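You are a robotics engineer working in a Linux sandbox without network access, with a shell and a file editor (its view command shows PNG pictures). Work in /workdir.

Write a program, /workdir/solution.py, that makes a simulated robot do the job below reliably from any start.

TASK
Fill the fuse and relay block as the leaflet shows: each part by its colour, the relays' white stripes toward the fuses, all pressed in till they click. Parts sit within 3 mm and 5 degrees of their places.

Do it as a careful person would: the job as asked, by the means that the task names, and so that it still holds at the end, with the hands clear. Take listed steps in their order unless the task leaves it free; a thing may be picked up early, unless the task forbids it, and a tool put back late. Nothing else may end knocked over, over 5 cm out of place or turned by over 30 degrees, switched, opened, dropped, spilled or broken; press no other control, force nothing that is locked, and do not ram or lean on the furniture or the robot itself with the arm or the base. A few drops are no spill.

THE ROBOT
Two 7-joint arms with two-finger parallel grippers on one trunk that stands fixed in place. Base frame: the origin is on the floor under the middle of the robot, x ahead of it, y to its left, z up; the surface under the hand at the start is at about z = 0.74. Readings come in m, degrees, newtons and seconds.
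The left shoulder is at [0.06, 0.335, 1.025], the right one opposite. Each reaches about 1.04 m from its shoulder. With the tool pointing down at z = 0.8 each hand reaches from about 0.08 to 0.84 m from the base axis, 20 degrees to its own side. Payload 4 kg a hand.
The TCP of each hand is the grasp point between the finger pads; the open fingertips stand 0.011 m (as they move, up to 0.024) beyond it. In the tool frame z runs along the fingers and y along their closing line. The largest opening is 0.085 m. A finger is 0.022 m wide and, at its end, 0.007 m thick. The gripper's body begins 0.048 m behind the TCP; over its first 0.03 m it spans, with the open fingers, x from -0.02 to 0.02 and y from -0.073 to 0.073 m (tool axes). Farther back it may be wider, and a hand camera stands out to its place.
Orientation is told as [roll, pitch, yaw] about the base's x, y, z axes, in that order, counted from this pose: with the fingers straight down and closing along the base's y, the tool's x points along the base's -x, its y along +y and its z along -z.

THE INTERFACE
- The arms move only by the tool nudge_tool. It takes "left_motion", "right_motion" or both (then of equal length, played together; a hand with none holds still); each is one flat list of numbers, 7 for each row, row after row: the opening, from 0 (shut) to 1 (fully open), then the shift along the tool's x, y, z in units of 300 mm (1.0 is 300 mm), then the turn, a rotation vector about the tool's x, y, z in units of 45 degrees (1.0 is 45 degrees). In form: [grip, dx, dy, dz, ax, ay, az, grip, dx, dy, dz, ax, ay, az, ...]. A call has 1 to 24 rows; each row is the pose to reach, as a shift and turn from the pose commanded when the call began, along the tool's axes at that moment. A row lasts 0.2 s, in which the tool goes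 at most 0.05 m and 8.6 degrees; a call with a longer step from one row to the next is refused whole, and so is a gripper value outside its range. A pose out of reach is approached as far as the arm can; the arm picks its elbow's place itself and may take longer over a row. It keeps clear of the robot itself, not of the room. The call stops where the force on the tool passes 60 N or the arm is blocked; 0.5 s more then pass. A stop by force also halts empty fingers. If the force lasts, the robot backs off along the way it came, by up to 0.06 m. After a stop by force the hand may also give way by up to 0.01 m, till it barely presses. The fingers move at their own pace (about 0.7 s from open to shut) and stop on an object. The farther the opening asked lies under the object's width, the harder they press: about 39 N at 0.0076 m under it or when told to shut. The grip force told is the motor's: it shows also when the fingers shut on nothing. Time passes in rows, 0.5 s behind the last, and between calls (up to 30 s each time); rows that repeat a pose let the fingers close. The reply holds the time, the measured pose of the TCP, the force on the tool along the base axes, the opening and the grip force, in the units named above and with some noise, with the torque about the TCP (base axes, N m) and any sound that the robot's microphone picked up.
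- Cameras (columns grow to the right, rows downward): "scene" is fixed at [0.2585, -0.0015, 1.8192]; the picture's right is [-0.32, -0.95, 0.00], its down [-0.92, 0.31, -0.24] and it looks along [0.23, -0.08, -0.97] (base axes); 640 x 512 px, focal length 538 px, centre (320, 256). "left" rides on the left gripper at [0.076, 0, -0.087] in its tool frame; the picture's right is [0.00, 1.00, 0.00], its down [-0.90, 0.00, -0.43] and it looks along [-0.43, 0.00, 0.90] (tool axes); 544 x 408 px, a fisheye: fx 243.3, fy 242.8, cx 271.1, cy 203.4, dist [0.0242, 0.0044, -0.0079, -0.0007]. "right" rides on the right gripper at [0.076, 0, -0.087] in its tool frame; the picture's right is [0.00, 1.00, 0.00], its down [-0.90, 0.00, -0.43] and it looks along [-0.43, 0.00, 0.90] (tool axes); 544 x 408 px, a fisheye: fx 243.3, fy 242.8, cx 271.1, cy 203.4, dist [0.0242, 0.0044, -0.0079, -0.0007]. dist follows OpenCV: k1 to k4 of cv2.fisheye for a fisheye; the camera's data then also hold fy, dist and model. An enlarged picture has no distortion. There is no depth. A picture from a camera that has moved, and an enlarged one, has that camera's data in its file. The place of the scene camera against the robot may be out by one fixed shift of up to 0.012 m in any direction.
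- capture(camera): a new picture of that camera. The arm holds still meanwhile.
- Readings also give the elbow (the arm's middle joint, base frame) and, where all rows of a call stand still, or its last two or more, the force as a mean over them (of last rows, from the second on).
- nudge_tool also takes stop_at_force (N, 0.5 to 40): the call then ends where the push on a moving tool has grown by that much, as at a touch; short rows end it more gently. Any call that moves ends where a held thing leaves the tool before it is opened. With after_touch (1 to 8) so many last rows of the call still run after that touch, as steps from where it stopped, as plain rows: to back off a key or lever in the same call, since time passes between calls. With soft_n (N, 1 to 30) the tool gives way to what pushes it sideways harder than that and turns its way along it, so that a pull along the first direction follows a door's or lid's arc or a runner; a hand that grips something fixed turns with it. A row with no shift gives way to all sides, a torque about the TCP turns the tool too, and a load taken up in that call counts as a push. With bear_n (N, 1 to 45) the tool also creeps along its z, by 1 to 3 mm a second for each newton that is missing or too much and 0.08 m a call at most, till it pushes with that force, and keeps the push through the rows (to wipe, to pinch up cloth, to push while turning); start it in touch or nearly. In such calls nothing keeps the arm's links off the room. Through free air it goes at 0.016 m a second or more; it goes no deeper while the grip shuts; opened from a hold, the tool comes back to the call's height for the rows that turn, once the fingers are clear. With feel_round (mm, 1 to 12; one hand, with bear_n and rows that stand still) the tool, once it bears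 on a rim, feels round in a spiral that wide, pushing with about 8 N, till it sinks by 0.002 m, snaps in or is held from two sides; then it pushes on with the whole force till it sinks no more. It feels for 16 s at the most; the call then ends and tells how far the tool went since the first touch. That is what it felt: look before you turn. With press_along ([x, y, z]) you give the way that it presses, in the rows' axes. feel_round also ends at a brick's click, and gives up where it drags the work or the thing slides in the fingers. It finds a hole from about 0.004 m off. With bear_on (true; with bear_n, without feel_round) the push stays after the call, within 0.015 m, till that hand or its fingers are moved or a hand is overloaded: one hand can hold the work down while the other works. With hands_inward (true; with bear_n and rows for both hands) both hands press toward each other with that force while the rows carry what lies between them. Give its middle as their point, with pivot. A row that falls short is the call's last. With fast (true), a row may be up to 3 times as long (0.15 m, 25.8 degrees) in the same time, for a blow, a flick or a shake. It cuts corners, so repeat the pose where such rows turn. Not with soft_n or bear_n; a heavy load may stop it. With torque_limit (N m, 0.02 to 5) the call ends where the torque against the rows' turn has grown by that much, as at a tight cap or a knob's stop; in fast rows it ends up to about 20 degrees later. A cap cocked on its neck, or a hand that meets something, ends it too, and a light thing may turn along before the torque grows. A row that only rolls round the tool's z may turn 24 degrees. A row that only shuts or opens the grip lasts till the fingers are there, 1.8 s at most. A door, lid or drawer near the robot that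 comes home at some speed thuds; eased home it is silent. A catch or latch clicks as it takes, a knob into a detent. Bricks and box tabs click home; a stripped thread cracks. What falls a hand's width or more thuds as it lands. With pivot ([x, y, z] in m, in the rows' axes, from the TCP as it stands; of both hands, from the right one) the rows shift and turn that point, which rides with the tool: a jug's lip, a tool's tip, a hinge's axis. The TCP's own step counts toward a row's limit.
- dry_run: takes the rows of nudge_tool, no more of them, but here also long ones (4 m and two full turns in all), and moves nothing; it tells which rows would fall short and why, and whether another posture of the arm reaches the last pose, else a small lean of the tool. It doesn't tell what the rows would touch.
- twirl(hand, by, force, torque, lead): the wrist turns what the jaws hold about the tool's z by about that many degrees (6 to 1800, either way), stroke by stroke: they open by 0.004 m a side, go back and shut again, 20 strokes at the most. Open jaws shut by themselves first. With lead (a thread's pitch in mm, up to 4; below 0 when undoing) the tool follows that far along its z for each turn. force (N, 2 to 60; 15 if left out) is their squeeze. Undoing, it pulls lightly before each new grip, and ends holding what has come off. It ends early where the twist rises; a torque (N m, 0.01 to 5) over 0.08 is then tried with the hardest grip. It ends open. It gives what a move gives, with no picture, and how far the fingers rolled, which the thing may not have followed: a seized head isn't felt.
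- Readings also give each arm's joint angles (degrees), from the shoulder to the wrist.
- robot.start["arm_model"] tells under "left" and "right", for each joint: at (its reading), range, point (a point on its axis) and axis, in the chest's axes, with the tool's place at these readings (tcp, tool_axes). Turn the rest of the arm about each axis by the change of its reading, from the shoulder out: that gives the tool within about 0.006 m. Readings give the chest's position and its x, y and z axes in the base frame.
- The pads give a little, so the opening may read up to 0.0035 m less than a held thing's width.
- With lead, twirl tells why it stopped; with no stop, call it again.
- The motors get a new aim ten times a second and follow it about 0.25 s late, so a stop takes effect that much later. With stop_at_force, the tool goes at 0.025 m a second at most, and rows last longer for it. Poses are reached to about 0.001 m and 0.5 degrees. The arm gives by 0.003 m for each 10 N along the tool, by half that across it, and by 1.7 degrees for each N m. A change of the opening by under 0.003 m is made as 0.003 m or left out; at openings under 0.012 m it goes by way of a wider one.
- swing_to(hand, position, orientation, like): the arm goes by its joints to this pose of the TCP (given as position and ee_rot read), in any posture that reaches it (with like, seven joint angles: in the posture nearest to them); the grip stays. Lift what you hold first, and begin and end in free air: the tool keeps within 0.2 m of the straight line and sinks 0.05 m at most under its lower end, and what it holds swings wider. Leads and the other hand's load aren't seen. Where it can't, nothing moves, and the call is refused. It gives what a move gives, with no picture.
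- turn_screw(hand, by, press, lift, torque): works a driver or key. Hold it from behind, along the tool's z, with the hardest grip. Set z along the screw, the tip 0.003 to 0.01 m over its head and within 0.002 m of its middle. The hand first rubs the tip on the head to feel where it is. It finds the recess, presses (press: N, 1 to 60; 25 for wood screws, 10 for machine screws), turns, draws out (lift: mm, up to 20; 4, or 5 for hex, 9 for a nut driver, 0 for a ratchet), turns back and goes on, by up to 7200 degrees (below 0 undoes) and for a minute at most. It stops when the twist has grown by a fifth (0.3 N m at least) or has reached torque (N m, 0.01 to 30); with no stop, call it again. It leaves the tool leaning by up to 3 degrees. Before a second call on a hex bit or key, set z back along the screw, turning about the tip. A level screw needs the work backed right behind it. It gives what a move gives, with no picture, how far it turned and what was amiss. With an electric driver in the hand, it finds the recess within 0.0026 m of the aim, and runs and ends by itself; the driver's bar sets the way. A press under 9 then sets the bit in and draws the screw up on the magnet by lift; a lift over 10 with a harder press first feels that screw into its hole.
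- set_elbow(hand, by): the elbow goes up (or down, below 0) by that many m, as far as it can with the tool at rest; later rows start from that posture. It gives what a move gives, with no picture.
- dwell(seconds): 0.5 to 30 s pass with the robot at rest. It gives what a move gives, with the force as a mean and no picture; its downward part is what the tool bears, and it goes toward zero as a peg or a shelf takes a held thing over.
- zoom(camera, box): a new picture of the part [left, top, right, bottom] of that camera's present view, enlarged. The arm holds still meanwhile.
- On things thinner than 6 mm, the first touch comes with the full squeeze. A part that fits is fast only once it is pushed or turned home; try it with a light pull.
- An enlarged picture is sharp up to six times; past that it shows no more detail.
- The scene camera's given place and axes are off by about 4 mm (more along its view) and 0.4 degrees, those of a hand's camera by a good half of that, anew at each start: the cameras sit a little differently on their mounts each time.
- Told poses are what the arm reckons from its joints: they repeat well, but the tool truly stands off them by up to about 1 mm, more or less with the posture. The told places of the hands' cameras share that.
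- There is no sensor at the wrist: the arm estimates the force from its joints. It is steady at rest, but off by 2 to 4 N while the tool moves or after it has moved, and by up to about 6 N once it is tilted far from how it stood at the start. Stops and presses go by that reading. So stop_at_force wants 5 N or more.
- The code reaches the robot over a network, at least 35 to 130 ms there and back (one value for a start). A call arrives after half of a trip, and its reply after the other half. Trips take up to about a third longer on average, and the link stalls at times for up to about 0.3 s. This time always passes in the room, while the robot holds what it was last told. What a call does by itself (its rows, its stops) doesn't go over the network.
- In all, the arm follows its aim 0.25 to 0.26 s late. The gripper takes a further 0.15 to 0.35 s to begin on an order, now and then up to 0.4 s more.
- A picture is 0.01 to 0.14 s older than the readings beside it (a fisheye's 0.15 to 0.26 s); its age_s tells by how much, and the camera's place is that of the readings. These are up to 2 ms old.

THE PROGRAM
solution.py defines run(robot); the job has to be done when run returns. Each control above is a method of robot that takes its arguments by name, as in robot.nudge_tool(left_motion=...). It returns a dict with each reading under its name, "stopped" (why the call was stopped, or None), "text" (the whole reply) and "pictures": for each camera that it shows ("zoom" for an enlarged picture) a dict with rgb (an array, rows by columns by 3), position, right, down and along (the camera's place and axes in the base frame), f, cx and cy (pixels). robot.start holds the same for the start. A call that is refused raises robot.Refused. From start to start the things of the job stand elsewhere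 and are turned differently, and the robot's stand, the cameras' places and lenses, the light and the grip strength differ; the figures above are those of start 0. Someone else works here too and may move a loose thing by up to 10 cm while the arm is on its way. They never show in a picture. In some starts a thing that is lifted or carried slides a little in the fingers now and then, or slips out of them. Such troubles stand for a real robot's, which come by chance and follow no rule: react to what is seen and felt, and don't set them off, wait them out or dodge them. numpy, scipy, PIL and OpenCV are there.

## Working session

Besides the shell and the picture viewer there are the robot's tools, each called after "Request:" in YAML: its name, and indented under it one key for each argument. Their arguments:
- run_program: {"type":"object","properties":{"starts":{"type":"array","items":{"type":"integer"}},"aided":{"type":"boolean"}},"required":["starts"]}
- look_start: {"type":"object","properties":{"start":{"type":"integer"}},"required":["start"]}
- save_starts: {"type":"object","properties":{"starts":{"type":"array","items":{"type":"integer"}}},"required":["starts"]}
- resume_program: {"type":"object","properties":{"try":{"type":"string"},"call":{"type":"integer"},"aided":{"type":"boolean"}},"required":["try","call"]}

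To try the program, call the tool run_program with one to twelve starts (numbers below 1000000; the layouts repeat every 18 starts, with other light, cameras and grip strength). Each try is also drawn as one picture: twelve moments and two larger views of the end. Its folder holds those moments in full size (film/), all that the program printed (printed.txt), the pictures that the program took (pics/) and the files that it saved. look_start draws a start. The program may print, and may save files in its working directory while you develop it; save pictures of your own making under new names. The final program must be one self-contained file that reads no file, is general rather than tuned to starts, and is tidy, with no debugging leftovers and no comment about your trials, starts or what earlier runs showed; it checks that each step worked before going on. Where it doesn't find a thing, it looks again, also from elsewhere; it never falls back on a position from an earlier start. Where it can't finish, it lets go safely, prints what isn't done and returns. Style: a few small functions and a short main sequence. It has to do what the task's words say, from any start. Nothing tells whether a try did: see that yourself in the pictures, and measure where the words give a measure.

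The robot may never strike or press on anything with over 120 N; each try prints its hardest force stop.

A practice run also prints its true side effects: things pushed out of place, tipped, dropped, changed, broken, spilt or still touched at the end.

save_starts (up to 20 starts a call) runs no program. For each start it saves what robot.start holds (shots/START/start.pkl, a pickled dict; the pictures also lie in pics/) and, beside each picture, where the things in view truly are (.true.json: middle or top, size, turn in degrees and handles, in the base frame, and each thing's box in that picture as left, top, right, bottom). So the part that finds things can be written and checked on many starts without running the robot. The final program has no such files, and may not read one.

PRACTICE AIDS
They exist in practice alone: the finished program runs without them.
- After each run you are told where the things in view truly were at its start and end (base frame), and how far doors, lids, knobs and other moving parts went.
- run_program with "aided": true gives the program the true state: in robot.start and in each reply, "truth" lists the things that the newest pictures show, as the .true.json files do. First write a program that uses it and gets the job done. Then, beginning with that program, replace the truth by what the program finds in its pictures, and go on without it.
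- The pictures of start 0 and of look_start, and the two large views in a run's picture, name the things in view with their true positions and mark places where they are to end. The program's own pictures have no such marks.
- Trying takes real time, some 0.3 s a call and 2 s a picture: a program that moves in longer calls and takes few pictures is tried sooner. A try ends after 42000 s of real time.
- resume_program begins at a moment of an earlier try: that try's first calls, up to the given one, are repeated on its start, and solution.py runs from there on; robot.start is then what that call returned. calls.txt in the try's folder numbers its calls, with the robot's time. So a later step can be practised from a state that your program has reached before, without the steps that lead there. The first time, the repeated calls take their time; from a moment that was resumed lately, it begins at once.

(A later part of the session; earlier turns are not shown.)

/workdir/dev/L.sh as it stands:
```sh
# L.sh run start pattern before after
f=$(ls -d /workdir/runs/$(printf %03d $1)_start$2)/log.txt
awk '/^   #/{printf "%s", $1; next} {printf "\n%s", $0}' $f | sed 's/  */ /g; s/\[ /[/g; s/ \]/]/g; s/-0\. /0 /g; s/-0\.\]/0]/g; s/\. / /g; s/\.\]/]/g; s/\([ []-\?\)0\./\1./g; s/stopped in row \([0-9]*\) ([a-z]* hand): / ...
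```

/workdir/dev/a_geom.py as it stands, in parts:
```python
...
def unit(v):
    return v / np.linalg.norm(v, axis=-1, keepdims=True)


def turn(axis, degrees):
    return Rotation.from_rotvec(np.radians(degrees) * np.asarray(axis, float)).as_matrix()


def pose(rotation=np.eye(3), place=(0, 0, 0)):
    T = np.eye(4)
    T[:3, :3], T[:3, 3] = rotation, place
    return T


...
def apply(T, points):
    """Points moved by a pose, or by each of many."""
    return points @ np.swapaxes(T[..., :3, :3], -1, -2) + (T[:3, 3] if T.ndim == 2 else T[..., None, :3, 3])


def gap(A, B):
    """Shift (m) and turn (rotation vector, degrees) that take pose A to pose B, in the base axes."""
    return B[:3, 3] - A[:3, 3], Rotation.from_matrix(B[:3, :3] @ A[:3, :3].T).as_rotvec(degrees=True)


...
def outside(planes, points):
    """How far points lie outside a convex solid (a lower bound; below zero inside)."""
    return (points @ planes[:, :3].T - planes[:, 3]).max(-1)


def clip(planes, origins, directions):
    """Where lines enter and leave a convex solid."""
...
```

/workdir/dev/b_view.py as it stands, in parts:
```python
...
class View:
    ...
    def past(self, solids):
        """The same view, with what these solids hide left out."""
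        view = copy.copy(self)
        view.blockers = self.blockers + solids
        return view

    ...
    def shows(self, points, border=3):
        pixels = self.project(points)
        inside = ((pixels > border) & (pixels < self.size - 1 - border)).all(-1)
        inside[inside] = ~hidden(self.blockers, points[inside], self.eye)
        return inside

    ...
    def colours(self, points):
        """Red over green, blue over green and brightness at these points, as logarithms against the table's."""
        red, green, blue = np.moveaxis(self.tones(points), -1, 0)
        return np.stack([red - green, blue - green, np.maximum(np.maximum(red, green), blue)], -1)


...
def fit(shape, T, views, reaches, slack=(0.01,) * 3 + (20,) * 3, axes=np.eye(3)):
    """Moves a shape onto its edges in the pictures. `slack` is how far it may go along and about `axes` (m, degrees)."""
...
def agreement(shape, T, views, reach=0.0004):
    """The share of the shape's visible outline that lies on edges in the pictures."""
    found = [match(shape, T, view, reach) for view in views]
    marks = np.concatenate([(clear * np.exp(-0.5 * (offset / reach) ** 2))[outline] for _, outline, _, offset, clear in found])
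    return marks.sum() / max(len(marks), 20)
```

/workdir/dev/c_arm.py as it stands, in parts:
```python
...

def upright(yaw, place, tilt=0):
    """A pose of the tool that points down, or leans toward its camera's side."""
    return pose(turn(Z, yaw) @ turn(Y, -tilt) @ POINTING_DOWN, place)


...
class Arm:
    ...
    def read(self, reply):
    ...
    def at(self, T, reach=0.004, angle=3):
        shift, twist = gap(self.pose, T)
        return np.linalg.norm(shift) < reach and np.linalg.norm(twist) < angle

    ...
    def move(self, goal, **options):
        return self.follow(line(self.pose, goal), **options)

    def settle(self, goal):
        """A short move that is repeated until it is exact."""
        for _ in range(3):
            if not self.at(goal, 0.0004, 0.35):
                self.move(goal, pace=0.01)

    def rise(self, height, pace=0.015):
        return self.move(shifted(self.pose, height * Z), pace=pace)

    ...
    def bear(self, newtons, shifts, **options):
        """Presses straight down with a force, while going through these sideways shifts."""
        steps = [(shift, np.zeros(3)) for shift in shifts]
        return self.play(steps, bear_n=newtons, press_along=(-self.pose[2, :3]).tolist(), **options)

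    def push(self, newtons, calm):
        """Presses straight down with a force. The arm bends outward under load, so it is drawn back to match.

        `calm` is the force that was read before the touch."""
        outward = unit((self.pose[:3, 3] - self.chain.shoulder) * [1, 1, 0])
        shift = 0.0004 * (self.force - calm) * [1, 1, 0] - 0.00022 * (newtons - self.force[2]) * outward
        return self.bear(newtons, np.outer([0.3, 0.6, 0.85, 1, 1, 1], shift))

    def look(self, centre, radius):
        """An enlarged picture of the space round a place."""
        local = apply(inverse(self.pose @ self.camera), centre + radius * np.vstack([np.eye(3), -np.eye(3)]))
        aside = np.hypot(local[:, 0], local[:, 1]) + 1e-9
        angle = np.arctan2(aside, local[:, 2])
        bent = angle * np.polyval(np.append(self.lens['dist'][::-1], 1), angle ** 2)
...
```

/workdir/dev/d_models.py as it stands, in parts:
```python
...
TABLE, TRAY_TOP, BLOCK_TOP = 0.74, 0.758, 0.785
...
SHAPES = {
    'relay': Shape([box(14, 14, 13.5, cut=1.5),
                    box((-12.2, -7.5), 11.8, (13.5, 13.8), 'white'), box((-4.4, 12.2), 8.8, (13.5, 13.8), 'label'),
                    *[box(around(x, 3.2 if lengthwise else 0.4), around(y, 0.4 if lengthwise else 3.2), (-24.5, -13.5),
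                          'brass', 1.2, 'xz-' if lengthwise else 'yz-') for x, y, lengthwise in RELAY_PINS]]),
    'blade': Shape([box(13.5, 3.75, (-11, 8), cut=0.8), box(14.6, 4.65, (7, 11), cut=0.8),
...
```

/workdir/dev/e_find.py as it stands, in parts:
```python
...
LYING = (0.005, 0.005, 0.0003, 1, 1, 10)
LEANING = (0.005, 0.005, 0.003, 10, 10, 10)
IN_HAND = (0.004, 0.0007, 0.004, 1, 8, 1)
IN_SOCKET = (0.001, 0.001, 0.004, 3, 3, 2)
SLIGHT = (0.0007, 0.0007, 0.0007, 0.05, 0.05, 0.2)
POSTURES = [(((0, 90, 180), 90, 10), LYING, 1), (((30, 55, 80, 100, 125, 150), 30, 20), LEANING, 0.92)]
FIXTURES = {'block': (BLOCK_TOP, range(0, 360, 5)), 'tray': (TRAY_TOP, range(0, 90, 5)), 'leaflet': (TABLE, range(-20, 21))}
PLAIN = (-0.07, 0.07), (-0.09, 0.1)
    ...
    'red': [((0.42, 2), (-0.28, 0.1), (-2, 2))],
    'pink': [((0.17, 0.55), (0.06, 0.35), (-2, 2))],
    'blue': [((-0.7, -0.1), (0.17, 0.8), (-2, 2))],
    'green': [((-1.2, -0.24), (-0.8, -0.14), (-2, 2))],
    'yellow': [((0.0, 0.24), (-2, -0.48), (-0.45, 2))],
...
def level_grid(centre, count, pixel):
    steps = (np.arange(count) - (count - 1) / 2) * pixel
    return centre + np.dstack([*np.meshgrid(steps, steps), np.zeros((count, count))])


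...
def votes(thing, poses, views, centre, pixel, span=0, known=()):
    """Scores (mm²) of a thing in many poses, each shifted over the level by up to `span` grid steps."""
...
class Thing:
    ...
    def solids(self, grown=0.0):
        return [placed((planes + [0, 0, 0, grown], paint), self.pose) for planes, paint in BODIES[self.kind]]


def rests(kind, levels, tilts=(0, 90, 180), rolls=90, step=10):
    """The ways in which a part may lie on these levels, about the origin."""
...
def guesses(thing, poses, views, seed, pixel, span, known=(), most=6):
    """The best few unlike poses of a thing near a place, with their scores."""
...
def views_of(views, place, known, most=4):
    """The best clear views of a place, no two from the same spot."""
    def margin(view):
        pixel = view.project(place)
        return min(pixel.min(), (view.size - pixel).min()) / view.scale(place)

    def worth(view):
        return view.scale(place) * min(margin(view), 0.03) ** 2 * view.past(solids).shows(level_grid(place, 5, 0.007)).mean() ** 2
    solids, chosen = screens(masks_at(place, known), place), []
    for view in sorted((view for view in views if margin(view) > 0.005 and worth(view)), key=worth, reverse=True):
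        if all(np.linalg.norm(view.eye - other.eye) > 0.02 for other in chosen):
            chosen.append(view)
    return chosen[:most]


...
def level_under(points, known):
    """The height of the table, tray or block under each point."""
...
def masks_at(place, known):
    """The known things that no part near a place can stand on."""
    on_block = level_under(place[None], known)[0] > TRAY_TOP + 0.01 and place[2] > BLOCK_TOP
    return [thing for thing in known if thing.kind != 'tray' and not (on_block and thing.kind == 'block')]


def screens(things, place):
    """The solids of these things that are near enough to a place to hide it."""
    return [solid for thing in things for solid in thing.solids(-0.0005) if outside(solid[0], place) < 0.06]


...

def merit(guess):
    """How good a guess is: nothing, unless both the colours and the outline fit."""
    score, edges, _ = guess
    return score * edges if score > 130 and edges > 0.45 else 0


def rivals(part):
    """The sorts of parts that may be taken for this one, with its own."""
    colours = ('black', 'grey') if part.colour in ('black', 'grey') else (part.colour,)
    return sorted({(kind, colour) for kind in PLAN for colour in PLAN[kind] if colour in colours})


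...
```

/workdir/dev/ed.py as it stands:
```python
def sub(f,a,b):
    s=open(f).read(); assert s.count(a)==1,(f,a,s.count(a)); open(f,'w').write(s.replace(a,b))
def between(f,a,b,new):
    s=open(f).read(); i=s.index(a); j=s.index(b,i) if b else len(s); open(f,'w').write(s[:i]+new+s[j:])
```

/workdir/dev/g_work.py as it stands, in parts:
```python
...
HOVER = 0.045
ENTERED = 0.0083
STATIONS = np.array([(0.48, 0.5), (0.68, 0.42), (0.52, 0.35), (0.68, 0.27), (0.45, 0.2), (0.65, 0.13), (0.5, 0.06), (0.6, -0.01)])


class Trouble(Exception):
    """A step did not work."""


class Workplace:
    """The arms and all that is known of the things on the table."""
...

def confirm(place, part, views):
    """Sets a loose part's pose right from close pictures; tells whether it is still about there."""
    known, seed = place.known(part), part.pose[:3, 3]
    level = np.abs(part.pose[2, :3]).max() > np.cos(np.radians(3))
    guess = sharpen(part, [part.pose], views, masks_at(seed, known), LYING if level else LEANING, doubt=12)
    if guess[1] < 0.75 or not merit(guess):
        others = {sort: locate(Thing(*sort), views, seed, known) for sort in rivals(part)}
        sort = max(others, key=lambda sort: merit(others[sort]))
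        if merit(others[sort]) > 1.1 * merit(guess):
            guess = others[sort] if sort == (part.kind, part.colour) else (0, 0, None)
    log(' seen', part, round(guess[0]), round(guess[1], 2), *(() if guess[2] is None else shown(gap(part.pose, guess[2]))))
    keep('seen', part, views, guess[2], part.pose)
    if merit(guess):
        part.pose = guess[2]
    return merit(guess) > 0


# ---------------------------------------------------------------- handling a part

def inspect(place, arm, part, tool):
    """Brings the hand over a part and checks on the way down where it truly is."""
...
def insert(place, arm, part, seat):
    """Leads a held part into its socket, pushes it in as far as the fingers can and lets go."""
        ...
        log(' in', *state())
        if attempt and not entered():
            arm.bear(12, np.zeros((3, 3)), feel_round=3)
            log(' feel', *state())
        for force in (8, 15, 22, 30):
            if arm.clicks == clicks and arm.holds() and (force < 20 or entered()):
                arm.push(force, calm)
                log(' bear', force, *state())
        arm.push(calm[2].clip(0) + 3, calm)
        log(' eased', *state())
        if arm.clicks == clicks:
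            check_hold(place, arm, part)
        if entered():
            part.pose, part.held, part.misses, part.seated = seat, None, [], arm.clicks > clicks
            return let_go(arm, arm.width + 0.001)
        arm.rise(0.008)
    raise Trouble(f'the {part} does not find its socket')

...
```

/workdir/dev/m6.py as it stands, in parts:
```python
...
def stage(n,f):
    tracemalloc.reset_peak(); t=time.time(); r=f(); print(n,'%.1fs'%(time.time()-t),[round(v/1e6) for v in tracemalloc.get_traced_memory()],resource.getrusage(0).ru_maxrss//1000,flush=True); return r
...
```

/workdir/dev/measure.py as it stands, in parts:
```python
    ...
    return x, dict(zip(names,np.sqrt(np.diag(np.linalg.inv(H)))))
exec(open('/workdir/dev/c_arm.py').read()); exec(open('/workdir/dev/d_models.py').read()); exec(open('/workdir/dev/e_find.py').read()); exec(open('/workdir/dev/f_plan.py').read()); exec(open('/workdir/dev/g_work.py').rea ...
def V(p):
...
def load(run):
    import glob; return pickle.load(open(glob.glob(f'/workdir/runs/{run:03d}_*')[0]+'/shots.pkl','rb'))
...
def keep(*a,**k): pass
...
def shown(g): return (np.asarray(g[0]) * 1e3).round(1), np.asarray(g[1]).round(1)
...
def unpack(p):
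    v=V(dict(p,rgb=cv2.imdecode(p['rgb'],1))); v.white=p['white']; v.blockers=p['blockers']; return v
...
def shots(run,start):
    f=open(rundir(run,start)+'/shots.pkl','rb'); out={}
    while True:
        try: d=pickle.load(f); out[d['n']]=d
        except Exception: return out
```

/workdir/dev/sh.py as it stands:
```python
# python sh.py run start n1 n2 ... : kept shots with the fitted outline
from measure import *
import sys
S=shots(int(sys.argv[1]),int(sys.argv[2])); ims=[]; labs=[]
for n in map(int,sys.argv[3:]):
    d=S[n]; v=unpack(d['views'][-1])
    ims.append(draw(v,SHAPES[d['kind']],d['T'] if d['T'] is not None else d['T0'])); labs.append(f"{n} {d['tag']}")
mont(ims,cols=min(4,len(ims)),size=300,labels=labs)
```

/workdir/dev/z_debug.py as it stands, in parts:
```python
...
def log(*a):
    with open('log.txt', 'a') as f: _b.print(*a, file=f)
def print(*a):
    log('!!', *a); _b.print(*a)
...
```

```bash
cd /workdir/dev; bash L.sh 19 88 "is gone" 2 0 3; bash L.sh 19 88 "cartridge slipped" 10 8; bash L.sh 19 83 "out of reach" 6 3; bash L.sh 19 86 "out of reach|sits badly" 6 3;  bash L.sh 19 82 "no hold" 5 5; bash L.sh 19 84 "no hold" 5 5
```

```text
1206 green cartridge 0 right y [31, 60] [.482 -.31 .747] [.41 -.15 .755]
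 seen green cartridge 71 .4 [-.5 -.2 .1] [-.1 -1 .3]#69
!! the green cartridge is gone
--
1264 green cartridge 0 right y [29, 60] [.483 -.31 .748] [.41 -.15 .755]
 seen green cartridge 96 .42 [-.2 -.5 -.3] [0 -.2 -.2]#70
!! the green cartridge is gone
--
1347 green cartridge 0 right y [30, 60] [.482 -.31 .747] [.41 -.15 .755]
 seen green cartridge 88 .42 [-.4 -.3 .1] [-.5 -.4 .3]#71
!! the green cartridge is gone
 held 355 .83 [2.1 .7 -1.3] [1.6 -.4 -.4] .0179#80
 block .75 [.1 .6 .6] [0 0 .2] 5
 held 305 .82 [-.1 .1 .2] [.2 -.6 .1] .0179#81
 in [-.6 -.2 6.1] [-.2 .2 -.3] [1 1 1] 0
 bear 8 [-.9 -.1 3.6] [-.1 -.1 -.4] [2 1 4] 0
 bear 15 [-.9 .1 .1] [-.1 -.6 -.2] [1 0 13] 0
 bear 22 [-1.1 .3 -.3] [.1 -1.2 -.2] [1 1 20] 0
 bear 30 [-1.8 1.1 -1.3] [.2 -1.5 -.2] [-1 0 29] 0
 eased [-1.5 1.1 -1] [-.2 .1 0] [0 1 4] 0
 held 104 .85 [2 .4 -4.1] [-157.3 -.9 87.2] .0179#82
!! the green cartridge slipped out
survey missing [] 267MB 848s [584.003 42.916 785.006] -.22
1941 green cartridge 0 right x [51, 38] [.531 .135 .799] [.41 -.3 .749]
 seen green cartridge 258 .86 [.1 -1 0] [4.2 .5 .5]#83
 down False [.1 .3 -.4] [.2 .4 .1] [-3.3 1.3 1.5] .0247
 held 146 .82 [-6.8 .7 5.6] [-.9 -1.8 .1] .0148#84
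 set False [-.1 0 .8] [.3 -.3 -.2] [-1.7 .7 4.1]
2004 green cartridge 0 left x [60, 30] [.41 -.3 .749] [.53 .135 .789]
 seen green cartridge 422 .83 [.7 1.7 -.3] [-3 -.1 -1.1]#85
 in [.2 0 9.4] [-.4 .2 -.1] [0 1 3] 0
 bear 8 [0 -.2 8.6] [-.1 -.2 0] [-2 0 9] 0
 bear 15 [-.4 -.6 6.1] [0 -.3 0] [-1 -2 16] 0
 bear 22 [-.7 -.8 5.1] [.5 -.8 0] [-2 -2 21] 0
 bear 30 [-.8 -.8 .5] [.8 -1.3 -.1] [0 0 28] 1
 eased [-.6 -.5 .4] [0 -.3 -.1] [2 1 4] 1
!! out of reach
survey missing [] 265MB 241s [635.019 94.563 785.022] .17
600 yellow blade 0 left x [15, 15] [.59 -.185 .769] [.635 .19 .796]
 seen yellow blade 415 .8 [-1 -.4 -.1] [-.4 .5 -1]#29
 in [.2 -.1 8.1] [.3 .1 -.1] [0 -1 3] 0
 bear 8 [-.1 -.1 7.3] [.1 0 -.1] [0 -1 7] 0
 bear 15 [0 -.3 5] [-.1 -.2 -.1] [-1 1 14] 0
 bear 22 [-.4 0 3.7] [-.4 -.8 -.1] [-1 -1 20] 0
 bear 30 [-.3 -.4 -.5] [-.3 -1 -.2] [0 0 29] 1
 eased [.2 -.5 -.5] [.1 -.1 -.1] [0 0 4] 1
!! out of reach
survey missing [] 256MB 213s [633.892 43.453 784.989] .02
509 blue relay 4 left y [15, 15] [.727 .412 .771] [.69 -.049 .798]
 seen blue relay 900 .92 [.2 .9 -.2] [-.2 -.2 -.1]#24
--
 home 474 .86 [.5 .1 -.6] [.2 -.2 0] true [1.1 .5 -6] -90.0 0#41
794 green blade 2 right y [6, 7] [.68 -.198 .769] [.634 .062 .796]
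 seen green blade 360 .86 [.1 -.2 -.2] [.4 -1.3 -1.6]#42
 down False [.2 .1 -.2] [0 -.1 -.1] [-1.1 -.5 -1] .0192
 held 120 .79 [3.6 .3 -1.7] [.7 7.5 .9] .0085#43
 new target None
!! the green blade sits badly in the fingers
survey missing [] 256MB 283s [633.892 43.453 784.989] .02
884 green blade 2 left x [61, 30] [.417 -.13 .744] [.634 .062 .796]
 seen green blade 458 .84 [1.5 0 -.3] [-.1 -1.3 0]#44
 home 736 .99 [-.2 -.5 .6] [.2 .1 .5] #101
1576 brown plug 1 left x [23, 23] [.763 .152 .75] [.41 0 .75]
 seen brown plug 619 .51 [-1 1.3 .3] [2.7 -1.6 .2]#102
 down False [.1 -.1 .1] [.3 .1 -.1] [1.8 .7 -2.5] .0456
 width .0 .036000000000000004
!! no hold on the brown plug
survey missing [] 258MB 204s [585.015 -55.212 784.992] -.16
1656 brown plug 1 right x [19, 15] [.715 .068 .75] [.41 0 .75]
 seen brown plug 1044 .83 [-.9 0 -.7] [-3.7 2.2 -3.4]#103
 down False [.1 .7 -.2] [.4 -.1 .2] [1.2 3.6 -.3] .0459
 held 743 .83 [-.2 -.3 .2] [.4 0 0] .036#104
 home 431 .89 [.2 -.2 1.3] [.9 -.2 -.1] true [.3 -.4 -6] -90.0 1#39
712 green blade 2 right x [0, 0] [.687 -.156 .744] [.41 .15 .745]
 seen green blade 582 .84 [.6 0 .4] [-.6 1.8 .4]#40
 down False [.4 -.1 -.3] [0 -.1 .3] [-1.9 .2 1.7] .0388
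 width .0 .028399999999999998
!! no hold on the green blade
survey missing [] 257MB 216s [584.752 44.439 784.99] .05
779 green blade 2 left x [52, 37] [.623 -.222 .744] [.585 .063 .796]
 seen green blade 612 .86 [-.2 0 -.2] [-.5 -1.1 -.3]#41
 down False [.3 -.4 -.1] [0 -.2 .2] [1.8 -.9 2.3] .0384
 held 408 .94 [.1 .1 .4] [.4 -.1 .1] .0284#42
```

```bash
cd /workdir/dev; python sh.py 19 87 62 63 65 66 67 68 69 70 71 72; cp /workdir/pics/z0.png /workdir/pics/z1.png; python sh.py 19 88 69 78 79 80 82 83 84 85; grep -i "cartridge" /workdir/truth.txt | awk '{print $8}' | sort -n | uniq -c | tr '\n' ' '; grep -A20 "^--- 12" /workdir/truth.txt | grep cartridge
```

```text
      3 0       1 69       1 83      80 90       1 125       1 140       3 180   green cartridge fuse   [0.374, -0.305, 0.754] -85.0 180 [0.74, 0.769] []
  pink cartridge fuse    [0.611, 0.197, 0.747] -176.0 90 [0.74, 0.755] []
  yellow cartridge fuse  [0.492, 0.299, 0.765] 103.0 90 [0.758, 0.773] []
  pink cartridge fuse    [0.488, -0.144, 0.747] 10.0 90 [0.74, 0.755] []
  red cartridge fuse     [0.426, -0.228, 0.765] 58.0 90 [0.758, 0.773] []
```

View /workdir/pics/z1.png

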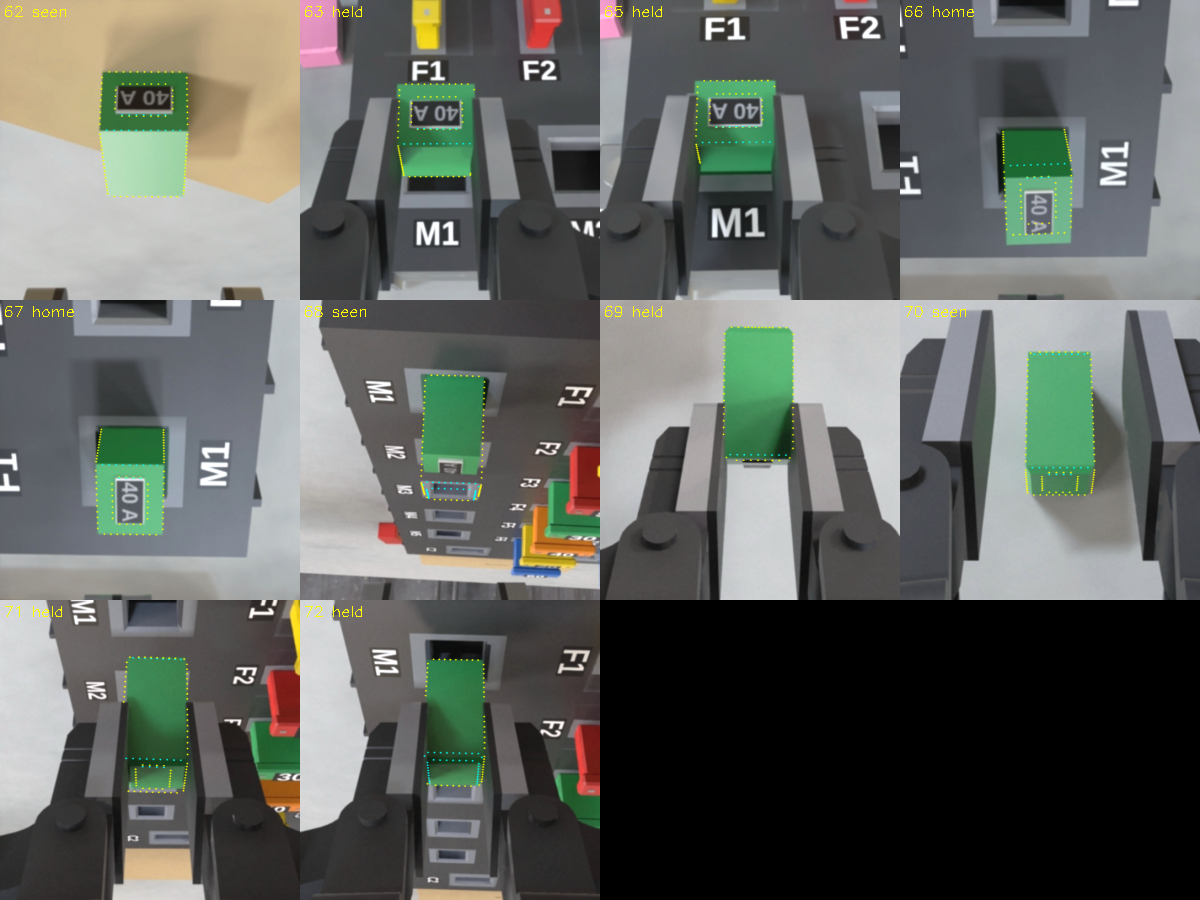

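View /workdir/pics/z0.png

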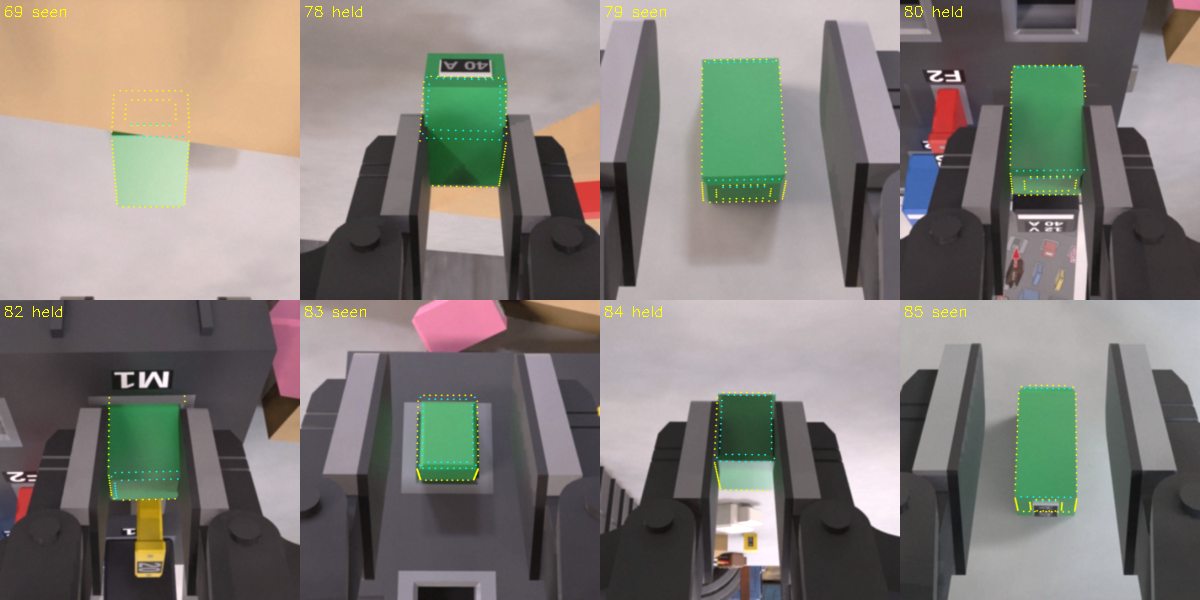

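```bash
cd /workdir/dev; cat > pairs.py <<'E'
import sys,glob,re,numpy as np,collections
def vecs(l): return [np.array(v.replace(',',' ').split(),float) for v in re.findall(r'\[([^\]]*)\]',l)]
R=collections.defaultdict(list); stage=collections.defaultdict(list); drops=0
for d in sorted(glob.glob(f'/workdir/runs/{int(sys.argv[1]):03d}_*')):
    for l in open(d+'/log.txt'):
        w=l.split()
        if w and w[0].isdigit(): kind=w[2]; tt=[]; st=None; tool=vecs(l)[0][1]; name=' '.join(w[:4])
        if w[:1] in (['bear'],['eased'],['press'],['more']) and w[-1]!='0' and st is None: st=w[0][0]+(w[1] if w[0] in('bear','press') else ''); stage[kind].append(st)
        if w[:1]==['home'] and 'true' in l:
            tt.append(int(w[-1]))
            if len(tt)==2:
                R[kind,st[0] if st else '-'].append(tuple(tt))
                if max(tt)>3: print(d[-2:],name,tool,st,tt)
for k,v in sorted(R.items()): print(k,len(v),'mean',np.mean(v,0).round(2),'max',np.max(v,0))
for k,v in stage.items(): print(k,sorted(collections.Counter(v).items()))
E
python pairs.py 19; grep -h "press 45" /workdir/runs/019_*/log.txt | awk '{print $(NF-1)}' | tr -d ']' | sort -n | uniq -c | tr '\n' ';'; grep -c "" /workdir/runs/019_start82/calls.txt; grep -h "travel" /workdir/runs/019_start8[578]/log.txt | cut -c1-200
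```

```text
82 1023 green cartridge 0 30.0 p20 [4, 0]
83 1132 green cartridge 0 60.0 p20 [4, 0]
85 1722 pink cartridge 1 30.0 p20 [6, 0]
85 1967 yellow cartridge 2 53.0 p32 [6, 0]
86 1338 green cartridge 0 30.0 b22 [4, 3]
87 1047 green cartridge 0 53.0 None [3, 4]
88 2138 yellow cartridge 2 30.0 p20 [5, 0]
89 1427 pink cartridge 3 30.0 p20 [6, 0]
('blade', 'b') 41 mean [0.46 0.15] max [2 1]
('blade', 'e') 4 mean [0.5 0. ] max [1 0]
('blade', 'p') 3 mean [1.   0.33] max [1 1]
('cartridge', '-') 1 mean [3. 4.] max [3 4]
('cartridge', 'b') 29 mean [1.48 0.17] max [4 3]
('cartridge', 'p') 7 mean [4.57 0.  ] max [6 0]
('relay', 'b') 38 mean [0.39 0.26] max [3 1]
relay [('b22', 4), ('b30', 36)]
blade [('b22', 6), ('b30', 35), ('e', 4), ('p32', 2), ('p45', 1)]
cartridge [('b15', 3), ('b22', 15), ('b30', 11), ('p20', 5), ('p32', 2)]
plug [('b22', 9), ('b30', 3), ('p45', 1)]
      1 -1.;      1 0.;      8 2.;      5 3.;      7 4.;      1 40.;      3 41.;     10 42.;     12 43.;     30 44.;     24 45.;     27 46.;      5 47.;      1 48.;      1 50.;1127
travel stopped in row 9 (right hand): the held thing left the tool; the comma [ 0.47 -0.39  0.9 ] [-60.1 290.1 -97.3] [ 1.5 -0.1 91.7] [-28.3  27.6 -29.1 104.   17.5  53.5  19.6] [ 45.  36.  17. 110. 
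travel stopped in row 11 (right hand): the held thing left the tool; the comm [ 0.598 -0.218  0.899] [-184.8  120.   -95.1] [  1.2   5.  114.3] [  -2.4   41.   -22.    77.9   12.5   62.4 -104.2] [ 34.
travel stopped in row 9 (left hand): the held thing left the tool; the comman [ 0.414 -0.151  0.901] [ -3.4   1.8 -95.6] [ 0.6  0.8 10.3] [ 51.6  49.7   0.9  56.7  -5.3  78.5 -39.3] [ 51.  56.   0.  6
travel None [0.408 0.137 0.804] [  1.9 -11.8  11. ] [-4.7 -1.  -1.1] [  93.3   93.6   59.6   79.     1.4   82.8 -118.4] [  75.   76.   20.   78.   34.   91. -150.]
travel stopped in row 4 (left hand): the held thing left the tool; the comman [0.793 0.2   0.901] [-390.3 -348.   -94.8] [ 1.1 -2.6 35.4] [11.4 53.   2.8 52.9 -1.8 54.1 -3.7] [  66.   53.    0.   73. 
```

```bash
cd /workdir/dev; cat > p3.py <<'E'
from ed import *
sub('g_work.py','''class Trouble(Exception):
    """A step did not work."""


''','')
sub('c_arm.py','''def upright(''','''class Trouble(Exception):
    """A step did not work."""


def upright(''')
sub('c_arm.py','''        for _ in range(3):
            if not self.at(goal, 0.0004, 0.35):
                self.move(goal, pace=0.01)
''','''        for _ in range(3):
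            if self.at(goal, 0.06, 25) and not self.at(goal, 0.0004, 0.35):
                self.move(goal, pace=0.01)
        if not self.at(goal, 0.002, 2):
            raise Trouble('the hand is not where it should be')
''')
sub('c_arm.py','''        return self.bear(newtons, np.outer([0.3, 0.6, 0.85, 1, 1, 1], shift))
''','''        return self.bear(newtons, np.outer([0.3, 0.6, 0.85, 1, 1, 1], shift))

    def ease(self, calm):
        """Takes the push off, so that the hand does not jump when it comes free."""
        if self.force[2] > calm[2] + 5:
            self.push(float(np.clip(calm[2] + 3, 3, 8)), calm)
''')
sub('g_work.py','''        arm.push(calm[2].clip(0) + 3, calm)
        log(' eased\'''','''        arm.ease(calm)
        log(' eased\'''')
sub('g_work.py','''    arm.push(calm[2].clip(0) + 3, calm)
''','''    arm.ease(calm)
''')
# perception
between('e_find.py','def screens(','def merit(','''def screens(known, place):
    """The solids of the known things that are near enough to a place to hide it."""
    return [solid for thing in known for solid in thing.solids(-0.0005) if outside(solid[0], place) < 0.06]


def lookalikes(kind, T):
    """Poses in which a part's body fills the same place."""
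    turns = {'relay': [turn(Z, roll) for roll in (90, 180, 270)], 'cartridge': [turn(X, 180)]}
    return np.array([T] + [T @ pose(R) for R in turns.get(kind, ())])


def sharpen(part, starts, views, known, slack, axes=np.eye(3), doubt=0):
    """Fits a part from some starting poses; gives its score, agreement and pose.

    A lookalike is taken only if it scores better by `doubt`."""
    shape, place = SHAPES[part.kind], starts[0][:3, 3]
    views, masks = [view.past(screens(known, place)) for view in views], masks_at(place, known)
    poses = np.array([fit(shape, T, views, [0.002, 0.0012, 0.0008], slack, axes) for T in starts])
    scores = votes(part, np.concatenate([lookalikes(part.kind, T) for T in poses]), views, place, 0.0007, known=masks)
    best = poses[scores.reshape(len(poses), -1).max(1).argmax()]
    poses = np.array([fit(shape, T, views, [0.0008, 0.0005, 0.0004, 0.0003], slack, axes) for T in lookalikes(part.kind, best)])
    scores = votes(part, poses, views, best[:3, 3], 0.0005, known=masks)[:, 0]
    part.scores = scores.copy()  # DEBUG
    scores[1:] -= doubt
    return scores.max(), agreement(shape, poses[scores.argmax()], views, 0.0008), poses[scores.argmax()]


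def locate(part, views, seed, known):
    """A part's score, agreement and pose near a place: lying, standing or, failing that, leaning or sunk in a socket."""
    span = 0.022 if part.kind == 'relay' else 0.016
    levels = np.unique(level_under(level_grid(seed, 3, span), known))
    on_block, found = levels[-1] > TRAY_TOP + 0.01, [(0, 0, None)]
    tries = [(rests(part.kind, levels), LYING, 1),
             (rests(part.kind, levels, (30, 55, 80, 100, 125, 150), 30, 20), LEANING, 0.92)]
    if on_block:
        tries.insert(0, (rests(part.kind, [BLOCK_TOP - 0.007], (0, 180)), IN_SOCKET, 1))
    for poses, slack, credit in tries:
        starts = guesses(part, poses, views, seed, 0.002, int(span / 0.002), masks_at(seed, known))
        if starts[0][0] > 80:
            score, edges, T = sharpen(part, [T for _, T in starts], views, known, slack)
            found.append((credit * score, edges, T))
        if slack is LYING and not 0.2 < max(found, key=merit)[1] + 0.2 * (len(found) > 1) < 0.95:
            break
    return max(found, key=lambda guess: guess[0])


''')
sub('e_find.py','''        if slack is LYING and not 0.2 < max(found, key=merit)[1] + 0.2 * (len(found) > 1) < 0.95:
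''','''        if slack is LYING and not 0.2 < max(edges for _, edges, _ in found) < 0.75:
''')
between('e_find.py','POSTURES =','FIXTURES =','')
sub('e_find.py','screens(masks_at(place, known), place)','screens(known, place)')
sub('e_find.py',"'green': [((-1.2, -0.24), (-0.8, -0.14), (-2, 2))],","'green': [((-1.3, -0.17), (-0.9, -0.1), (-2, 2))],")
sub('e_find.py',"'pink': [((0.17, 0.55), (0.06, 0.35), (-2, 2))],","'pink': [((0.17, 0.55), (0.06, 0.35), (-2, 2)), ((0.4, 0.7), (0.18, 0.45), (-2, -0.2))],")
between('g_work.py','def confirm(','''

# ---------------------------------------------------------------- handling''','''def confirm(place, part, views):
    """Sets a loose part's pose right from close pictures; tells whether it is still about there."""
    known, seed = place.known(part), part.pose[:3, 3]
    level = np.abs(part.pose[2, :3]).max() > np.cos(np.radians(3)) and seed[2] < BLOCK_TOP
    guess = sharpen(part, [part.pose], views, known, LYING if level else LEANING, doubt=DOUBT)
    if guess[1] < 0.75 or not merit(guess):
        others = {sort: locate(Thing(*sort), views, seed, known) for sort in rivals(part)}
        sort = max(others, key=lambda sort: merit(others[sort]))
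        if merit(others[sort]) > 1.1 * merit(guess):
            guess = others[sort] if sort == (part.kind, part.colour) else (0, 0, None)
    log(' seen', part, round(guess[0]), round(guess[1], 2), *(() if guess[2] is None else shown(gap(part.pose, guess[2]))))
    keep('seen', part, views, guess[2], part.pose, known=[(t.kind, t.colour, t.pose) for t in known])
    if merit(guess) or guess[0] > 50 and guess[1] > 0.65:
        part.pose = guess[2]
    return part.pose is guess[2]
''')
s=open('g_work.py').read().replace('doubt=12','doubt=DOUBT').replace('ENTERED = 0.0083\n','ENTERED = 0.0083\nDOUBT = 12\n'); open('g_work.py','w').write(s)
E
python p3.py; cat > t18.py <<'E'
# flip evidence on kept shots
exec(open('measure.py').read())
import sys,glob
rows=[]
for run in (17,19):
  for d in sorted(glob.glob(f'/workdir/runs/{run:03d}_*')):
    st=int(d.split('start')[1]); S=shots(run,st)
    for n,s in S.items():
        if s['kind']!=sys.argv[1] or s['tag'] not in('seen','held') or s['T'] is None: continue
        vs=[unpack(p) for p in s['views']]; part=Thing(s['kind'],s['colour']); T=s['T']
        g=sharpen(part,[T],vs,(),IN_HAND if s['tag']=='held' else LEANING,s['tool'][:3,:3] if s['tag']=='held' else np.eye(3))
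        face=max((T[:3,2]@unit(v.eye-T[:3,3])-.0145/np.linalg.norm(v.eye-T[:3,3])*np.sign(T[:3,2]@(v.eye-T[:3,3])) for v in vs),key=abs)
        rows.append((run,st,n,s['tag']=='held',face,part.scores[0]-part.scores[1:].max(),g[1]))
rows=np.array(rows); np.save(f'/tmp/flip_{sys.argv[1]}.npy',rows)
for lo,hi in ((-1,-.5),(-.5,-.25),(-.25,-.1),(-.1,.1),(.1,.25),(.25,.5),(.5,1)):
    for h in (0,1):
        r=rows[(rows[:,4]>lo)&(rows[:,4]<=hi)&(rows[:,3]==h)]
        if len(r): print(lo,hi,'held' if h else 'seen',len(r),np.percentile(r[:,5],[0,10,50,90]).round())
print([tuple(r.round(2).tolist()) for r in rows if r[5]<-3])
E
export OMP_NUM_THREADS=1; python t18.py cartridge > /tmp/a.txt & python t18.py relay > /tmp/b.txt; wait; cat /tmp/a.txt /tmp/b.txt
```

```text
-1 -0.5 seen 10 [-48.  46.  72. 103.]
-1 -0.5 held 7 [ 30.  43.  79. 100.]
-0.5 -0.25 seen 5 [-8. -7. 27. 44.]
-0.5 -0.25 held 4 [ 4. 13. 33. 44.]
-0.25 -0.1 held 3 [-5. -3.  5.  6.]
-0.1 0.1 seen 27 [ 7.  9. 14. 26.]
-0.1 0.1 held 46 [-13. -10.   5.  41.]
0.1 0.25 seen 26 [20. 29. 48. 64.]
0.1 0.25 held 33 [ 2. 12. 59. 68.]
0.25 0.5 seen 34 [-36.  17.  31.  56.]
0.25 0.5 held 99 [-51.  37.  75. 101.]
0.5 1 seen 33 [-11.   7.  68. 102.]
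0.5 1 held 45 [ 51. 104. 124. 163.]
[(17.0, 76.0, 80.0, 1.0, -0.07, -13.0, 0.94), (17.0, 76.0, 81.0, 1.0, -0.09, -11.29, 0.93), (17.0, 77.0, 77.0, 0.0, -0.76, -48.31, 0.84), (17.0, 77.0, 79.0, 0.0, 0.75, -10.96, 0.88), (17.0, 77.0, 88.0, 1.0, -0.09, -12.9, 0.92), (17.0, 81.0, 76.0, 0.0, -0.36, -5.13, 0.72), (19.0, 84.0, 63.0, 1.0, -0.08, -8.22, 0.8), (19.0, 86.0, 83.0, 1.0, -0.01, -8.98, 0.91), (19.0, 86.0, 84.0, 1.0, -0.08, -7.43, 0.95), (19.0, 86.0, 85.0, 1.0, -0.08, -10.01, 0.94), (19.0, 86.0, 86.0, 1.0, -0.03, -7.58, 0.92), (19.0, 86.0, 87.0, 1.0, -0.1, -9.07, 0.9), (19.0, 86.0, 88.0, 1.0, -0.05, -8.57, 0.85), (19.0, 87.0, 68.0, 0.0, -0.45, -8.41, 0.75), (19.0, 87.0, 69.0, 1.0, 0.1, -9.55, 0.95), (19.0, 87.0, 70.0, 0.0, 0.32, -26.22, 0.93), (19.0, 87.0, 71.0, 1.0, 0.39, -50.58, 0.87), (19.0, 87.0, 101.0, 1.0, -0.09, -9.69, 0.96), (19.0, 88.0, 79.0, 0.0, 0.3, -36.1, 0.87), (19.0, 88.0, 80.0, 1.0, 0.35, -4.79, 0.96), (19.0, 88.0, 81.0, 1.0, 0.36, -6.88, 0.95), (19.0, 89.0, 88.0, 1.0, -0.1, -5.26, 0.89)]
-1 -0.5 seen 4 [156. 162. 186. 221.]
-1 -0.5 held 8 [142. 164. 224. 252.]
-0.5 -0.25 seen 5 [ 49.  81. 164. 184.]
-0.5 -0.25 held 1 [193. 193. 193. 193.]
-0.1 0.1 seen 9 [46. 48. 71. 82.]
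-0.1 0.1 held 6 [ 2.  2. 38. 55.]
0.1 0.25 seen 27 [ 34.  69.  99. 117.]
0.1 0.25 held 12 [ 74.  75.  99. 123.]
0.25 0.5 seen 5 [ 52.  67. 176. 185.]
0.25 0.5 held 67 [ 45.  88. 137. 178.]
0.5 1 seen 80 [ 41. 208. 300. 374.]
0.5 1 held 141 [133. 186. 268. 332.]
[]
```

```bash
cd /workdir/dev; cat > t19.py <<'E'
exec(open('measure.py').read())
import sys,glob
def label_shown(T, views):
    total = 0
    for view, end in itertools.product(views, (1, -1)):
        spots = apply(T, level_grid(end * 0.0147 * Z, 5, 0.001) * [1, 2, 1])
        facing = end * T[:3, 2] @ unit(view.eye - spots[2, 2])
        if facing > 0.1:
            tint = np.hypot(*view.colours(spots)[..., :2].transpose(2, 0, 1))
            total += end * facing * np.mean(view.shows(spots) * np.clip((0.17 - tint) / 0.08, -1, 1))
    return total / len(views)
rows=[]
for run in (17,19):
  for d in sorted(glob.glob(f'/workdir/runs/{run:03d}_*')):
    st=int(d.split('start')[1]); S=shots(run,st)
    for n,s in S.items():
        if s['kind']!='cartridge' or s['tag'] not in('seen','held') or s['T'] is None: continue
        vs=[unpack(p) for p in s['views']]; rows.append(label_shown(s['T'],vs))
F=np.load('/tmp/flip_cartridge.npy'); rows=np.column_stack([F,rows])
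for lo,hi in ((-1,-.5),(-.5,-.25),(-.25,-.1),(-.1,.1),(.1,.25),(.25,.5),(.5,1)):
    for h in (0,1):
        r=rows[(rows[:,4]>lo)&(rows[:,4]<=hi)&(rows[:,3]==h)]
        if len(r): print(lo,hi,'held' if h else 'seen',len(r),np.percentile(r[:,7],[0,10,50,90]).round(2))
for r in rows:
    if r[7]<0 or r[5]<-3 and r[7]: print(r.round(2).tolist())
E
python t19.py
```

```text
-1 -0.5 seen 10 [-0.15  0.39  0.68  0.96]
-1 -0.5 held 7 [0.57 0.59 0.86 0.9 ]
-0.5 -0.25 seen 5 [-0.32 -0.1   0.33  0.4 ]
-0.5 -0.25 held 4 [0.35 0.36 0.39 0.46]
-0.25 -0.1 held 3 [0. 0. 0. 0.]
-0.1 0.1 seen 27 [0. 0. 0. 0.]
-0.1 0.1 held 46 [0. 0. 0. 0.]
0.1 0.25 seen 26 [0.04 0.06 0.15 0.2 ]
0.1 0.25 held 33 [0.   0.02 0.23 0.25]
0.25 0.5 seen 34 [-0.27  0.09  0.14  0.24]
0.25 0.5 held 99 [-0.41  0.26  0.34  0.37]
0.5 1 seen 33 [-0.64 -0.63  0.65  0.9 ]
0.5 1 held 45 [0.44 0.77 0.92 1.  ]
[17.0, 77.0, 77.0, 0.0, -0.76, -48.31, 0.84, -0.15]
[17.0, 77.0, 79.0, 0.0, 0.75, -10.96, 0.88, 0.15]
[17.0, 81.0, 76.0, 0.0, -0.36, -5.13, 0.72, 0.33]
[19.0, 82.0, 90.0, 0.0, 0.65, 11.15, 0.55, -0.54]
[19.0, 87.0, 68.0, 0.0, -0.45, -8.41, 0.75, -0.32]
[19.0, 87.0, 70.0, 0.0, 0.32, -26.22, 0.93, -0.16]
[19.0, 87.0, 71.0, 1.0, 0.39, -50.58, 0.87, -0.41]
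[19.0, 88.0, 69.0, 0.0, 0.66, 6.4, 0.38, -0.63]
[19.0, 88.0, 70.0, 0.0, 0.66, 6.93, 0.39, -0.63]
[19.0, 88.0, 71.0, 0.0, 0.66, 7.53, 0.39, -0.63]
[19.0, 88.0, 72.0, 0.0, 0.66, 7.02, 0.39, -0.64]
[19.0, 88.0, 73.0, 0.0, 0.66, 7.56, 0.39, -0.63]
[19.0, 88.0, 74.0, 0.0, 0.66, 6.58, 0.39, -0.62]
[19.0, 88.0, 75.0, 0.0, 0.66, 7.25, 0.4, -0.64]
[19.0, 88.0, 79.0, 0.0, 0.3, -36.1, 0.87, -0.27]
[19.0, 88.0, 80.0, 1.0, 0.35, -4.79, 0.96, -0.37]
[19.0, 88.0, 81.0, 1.0, 0.36, -6.88, 0.95, -0.37]
```

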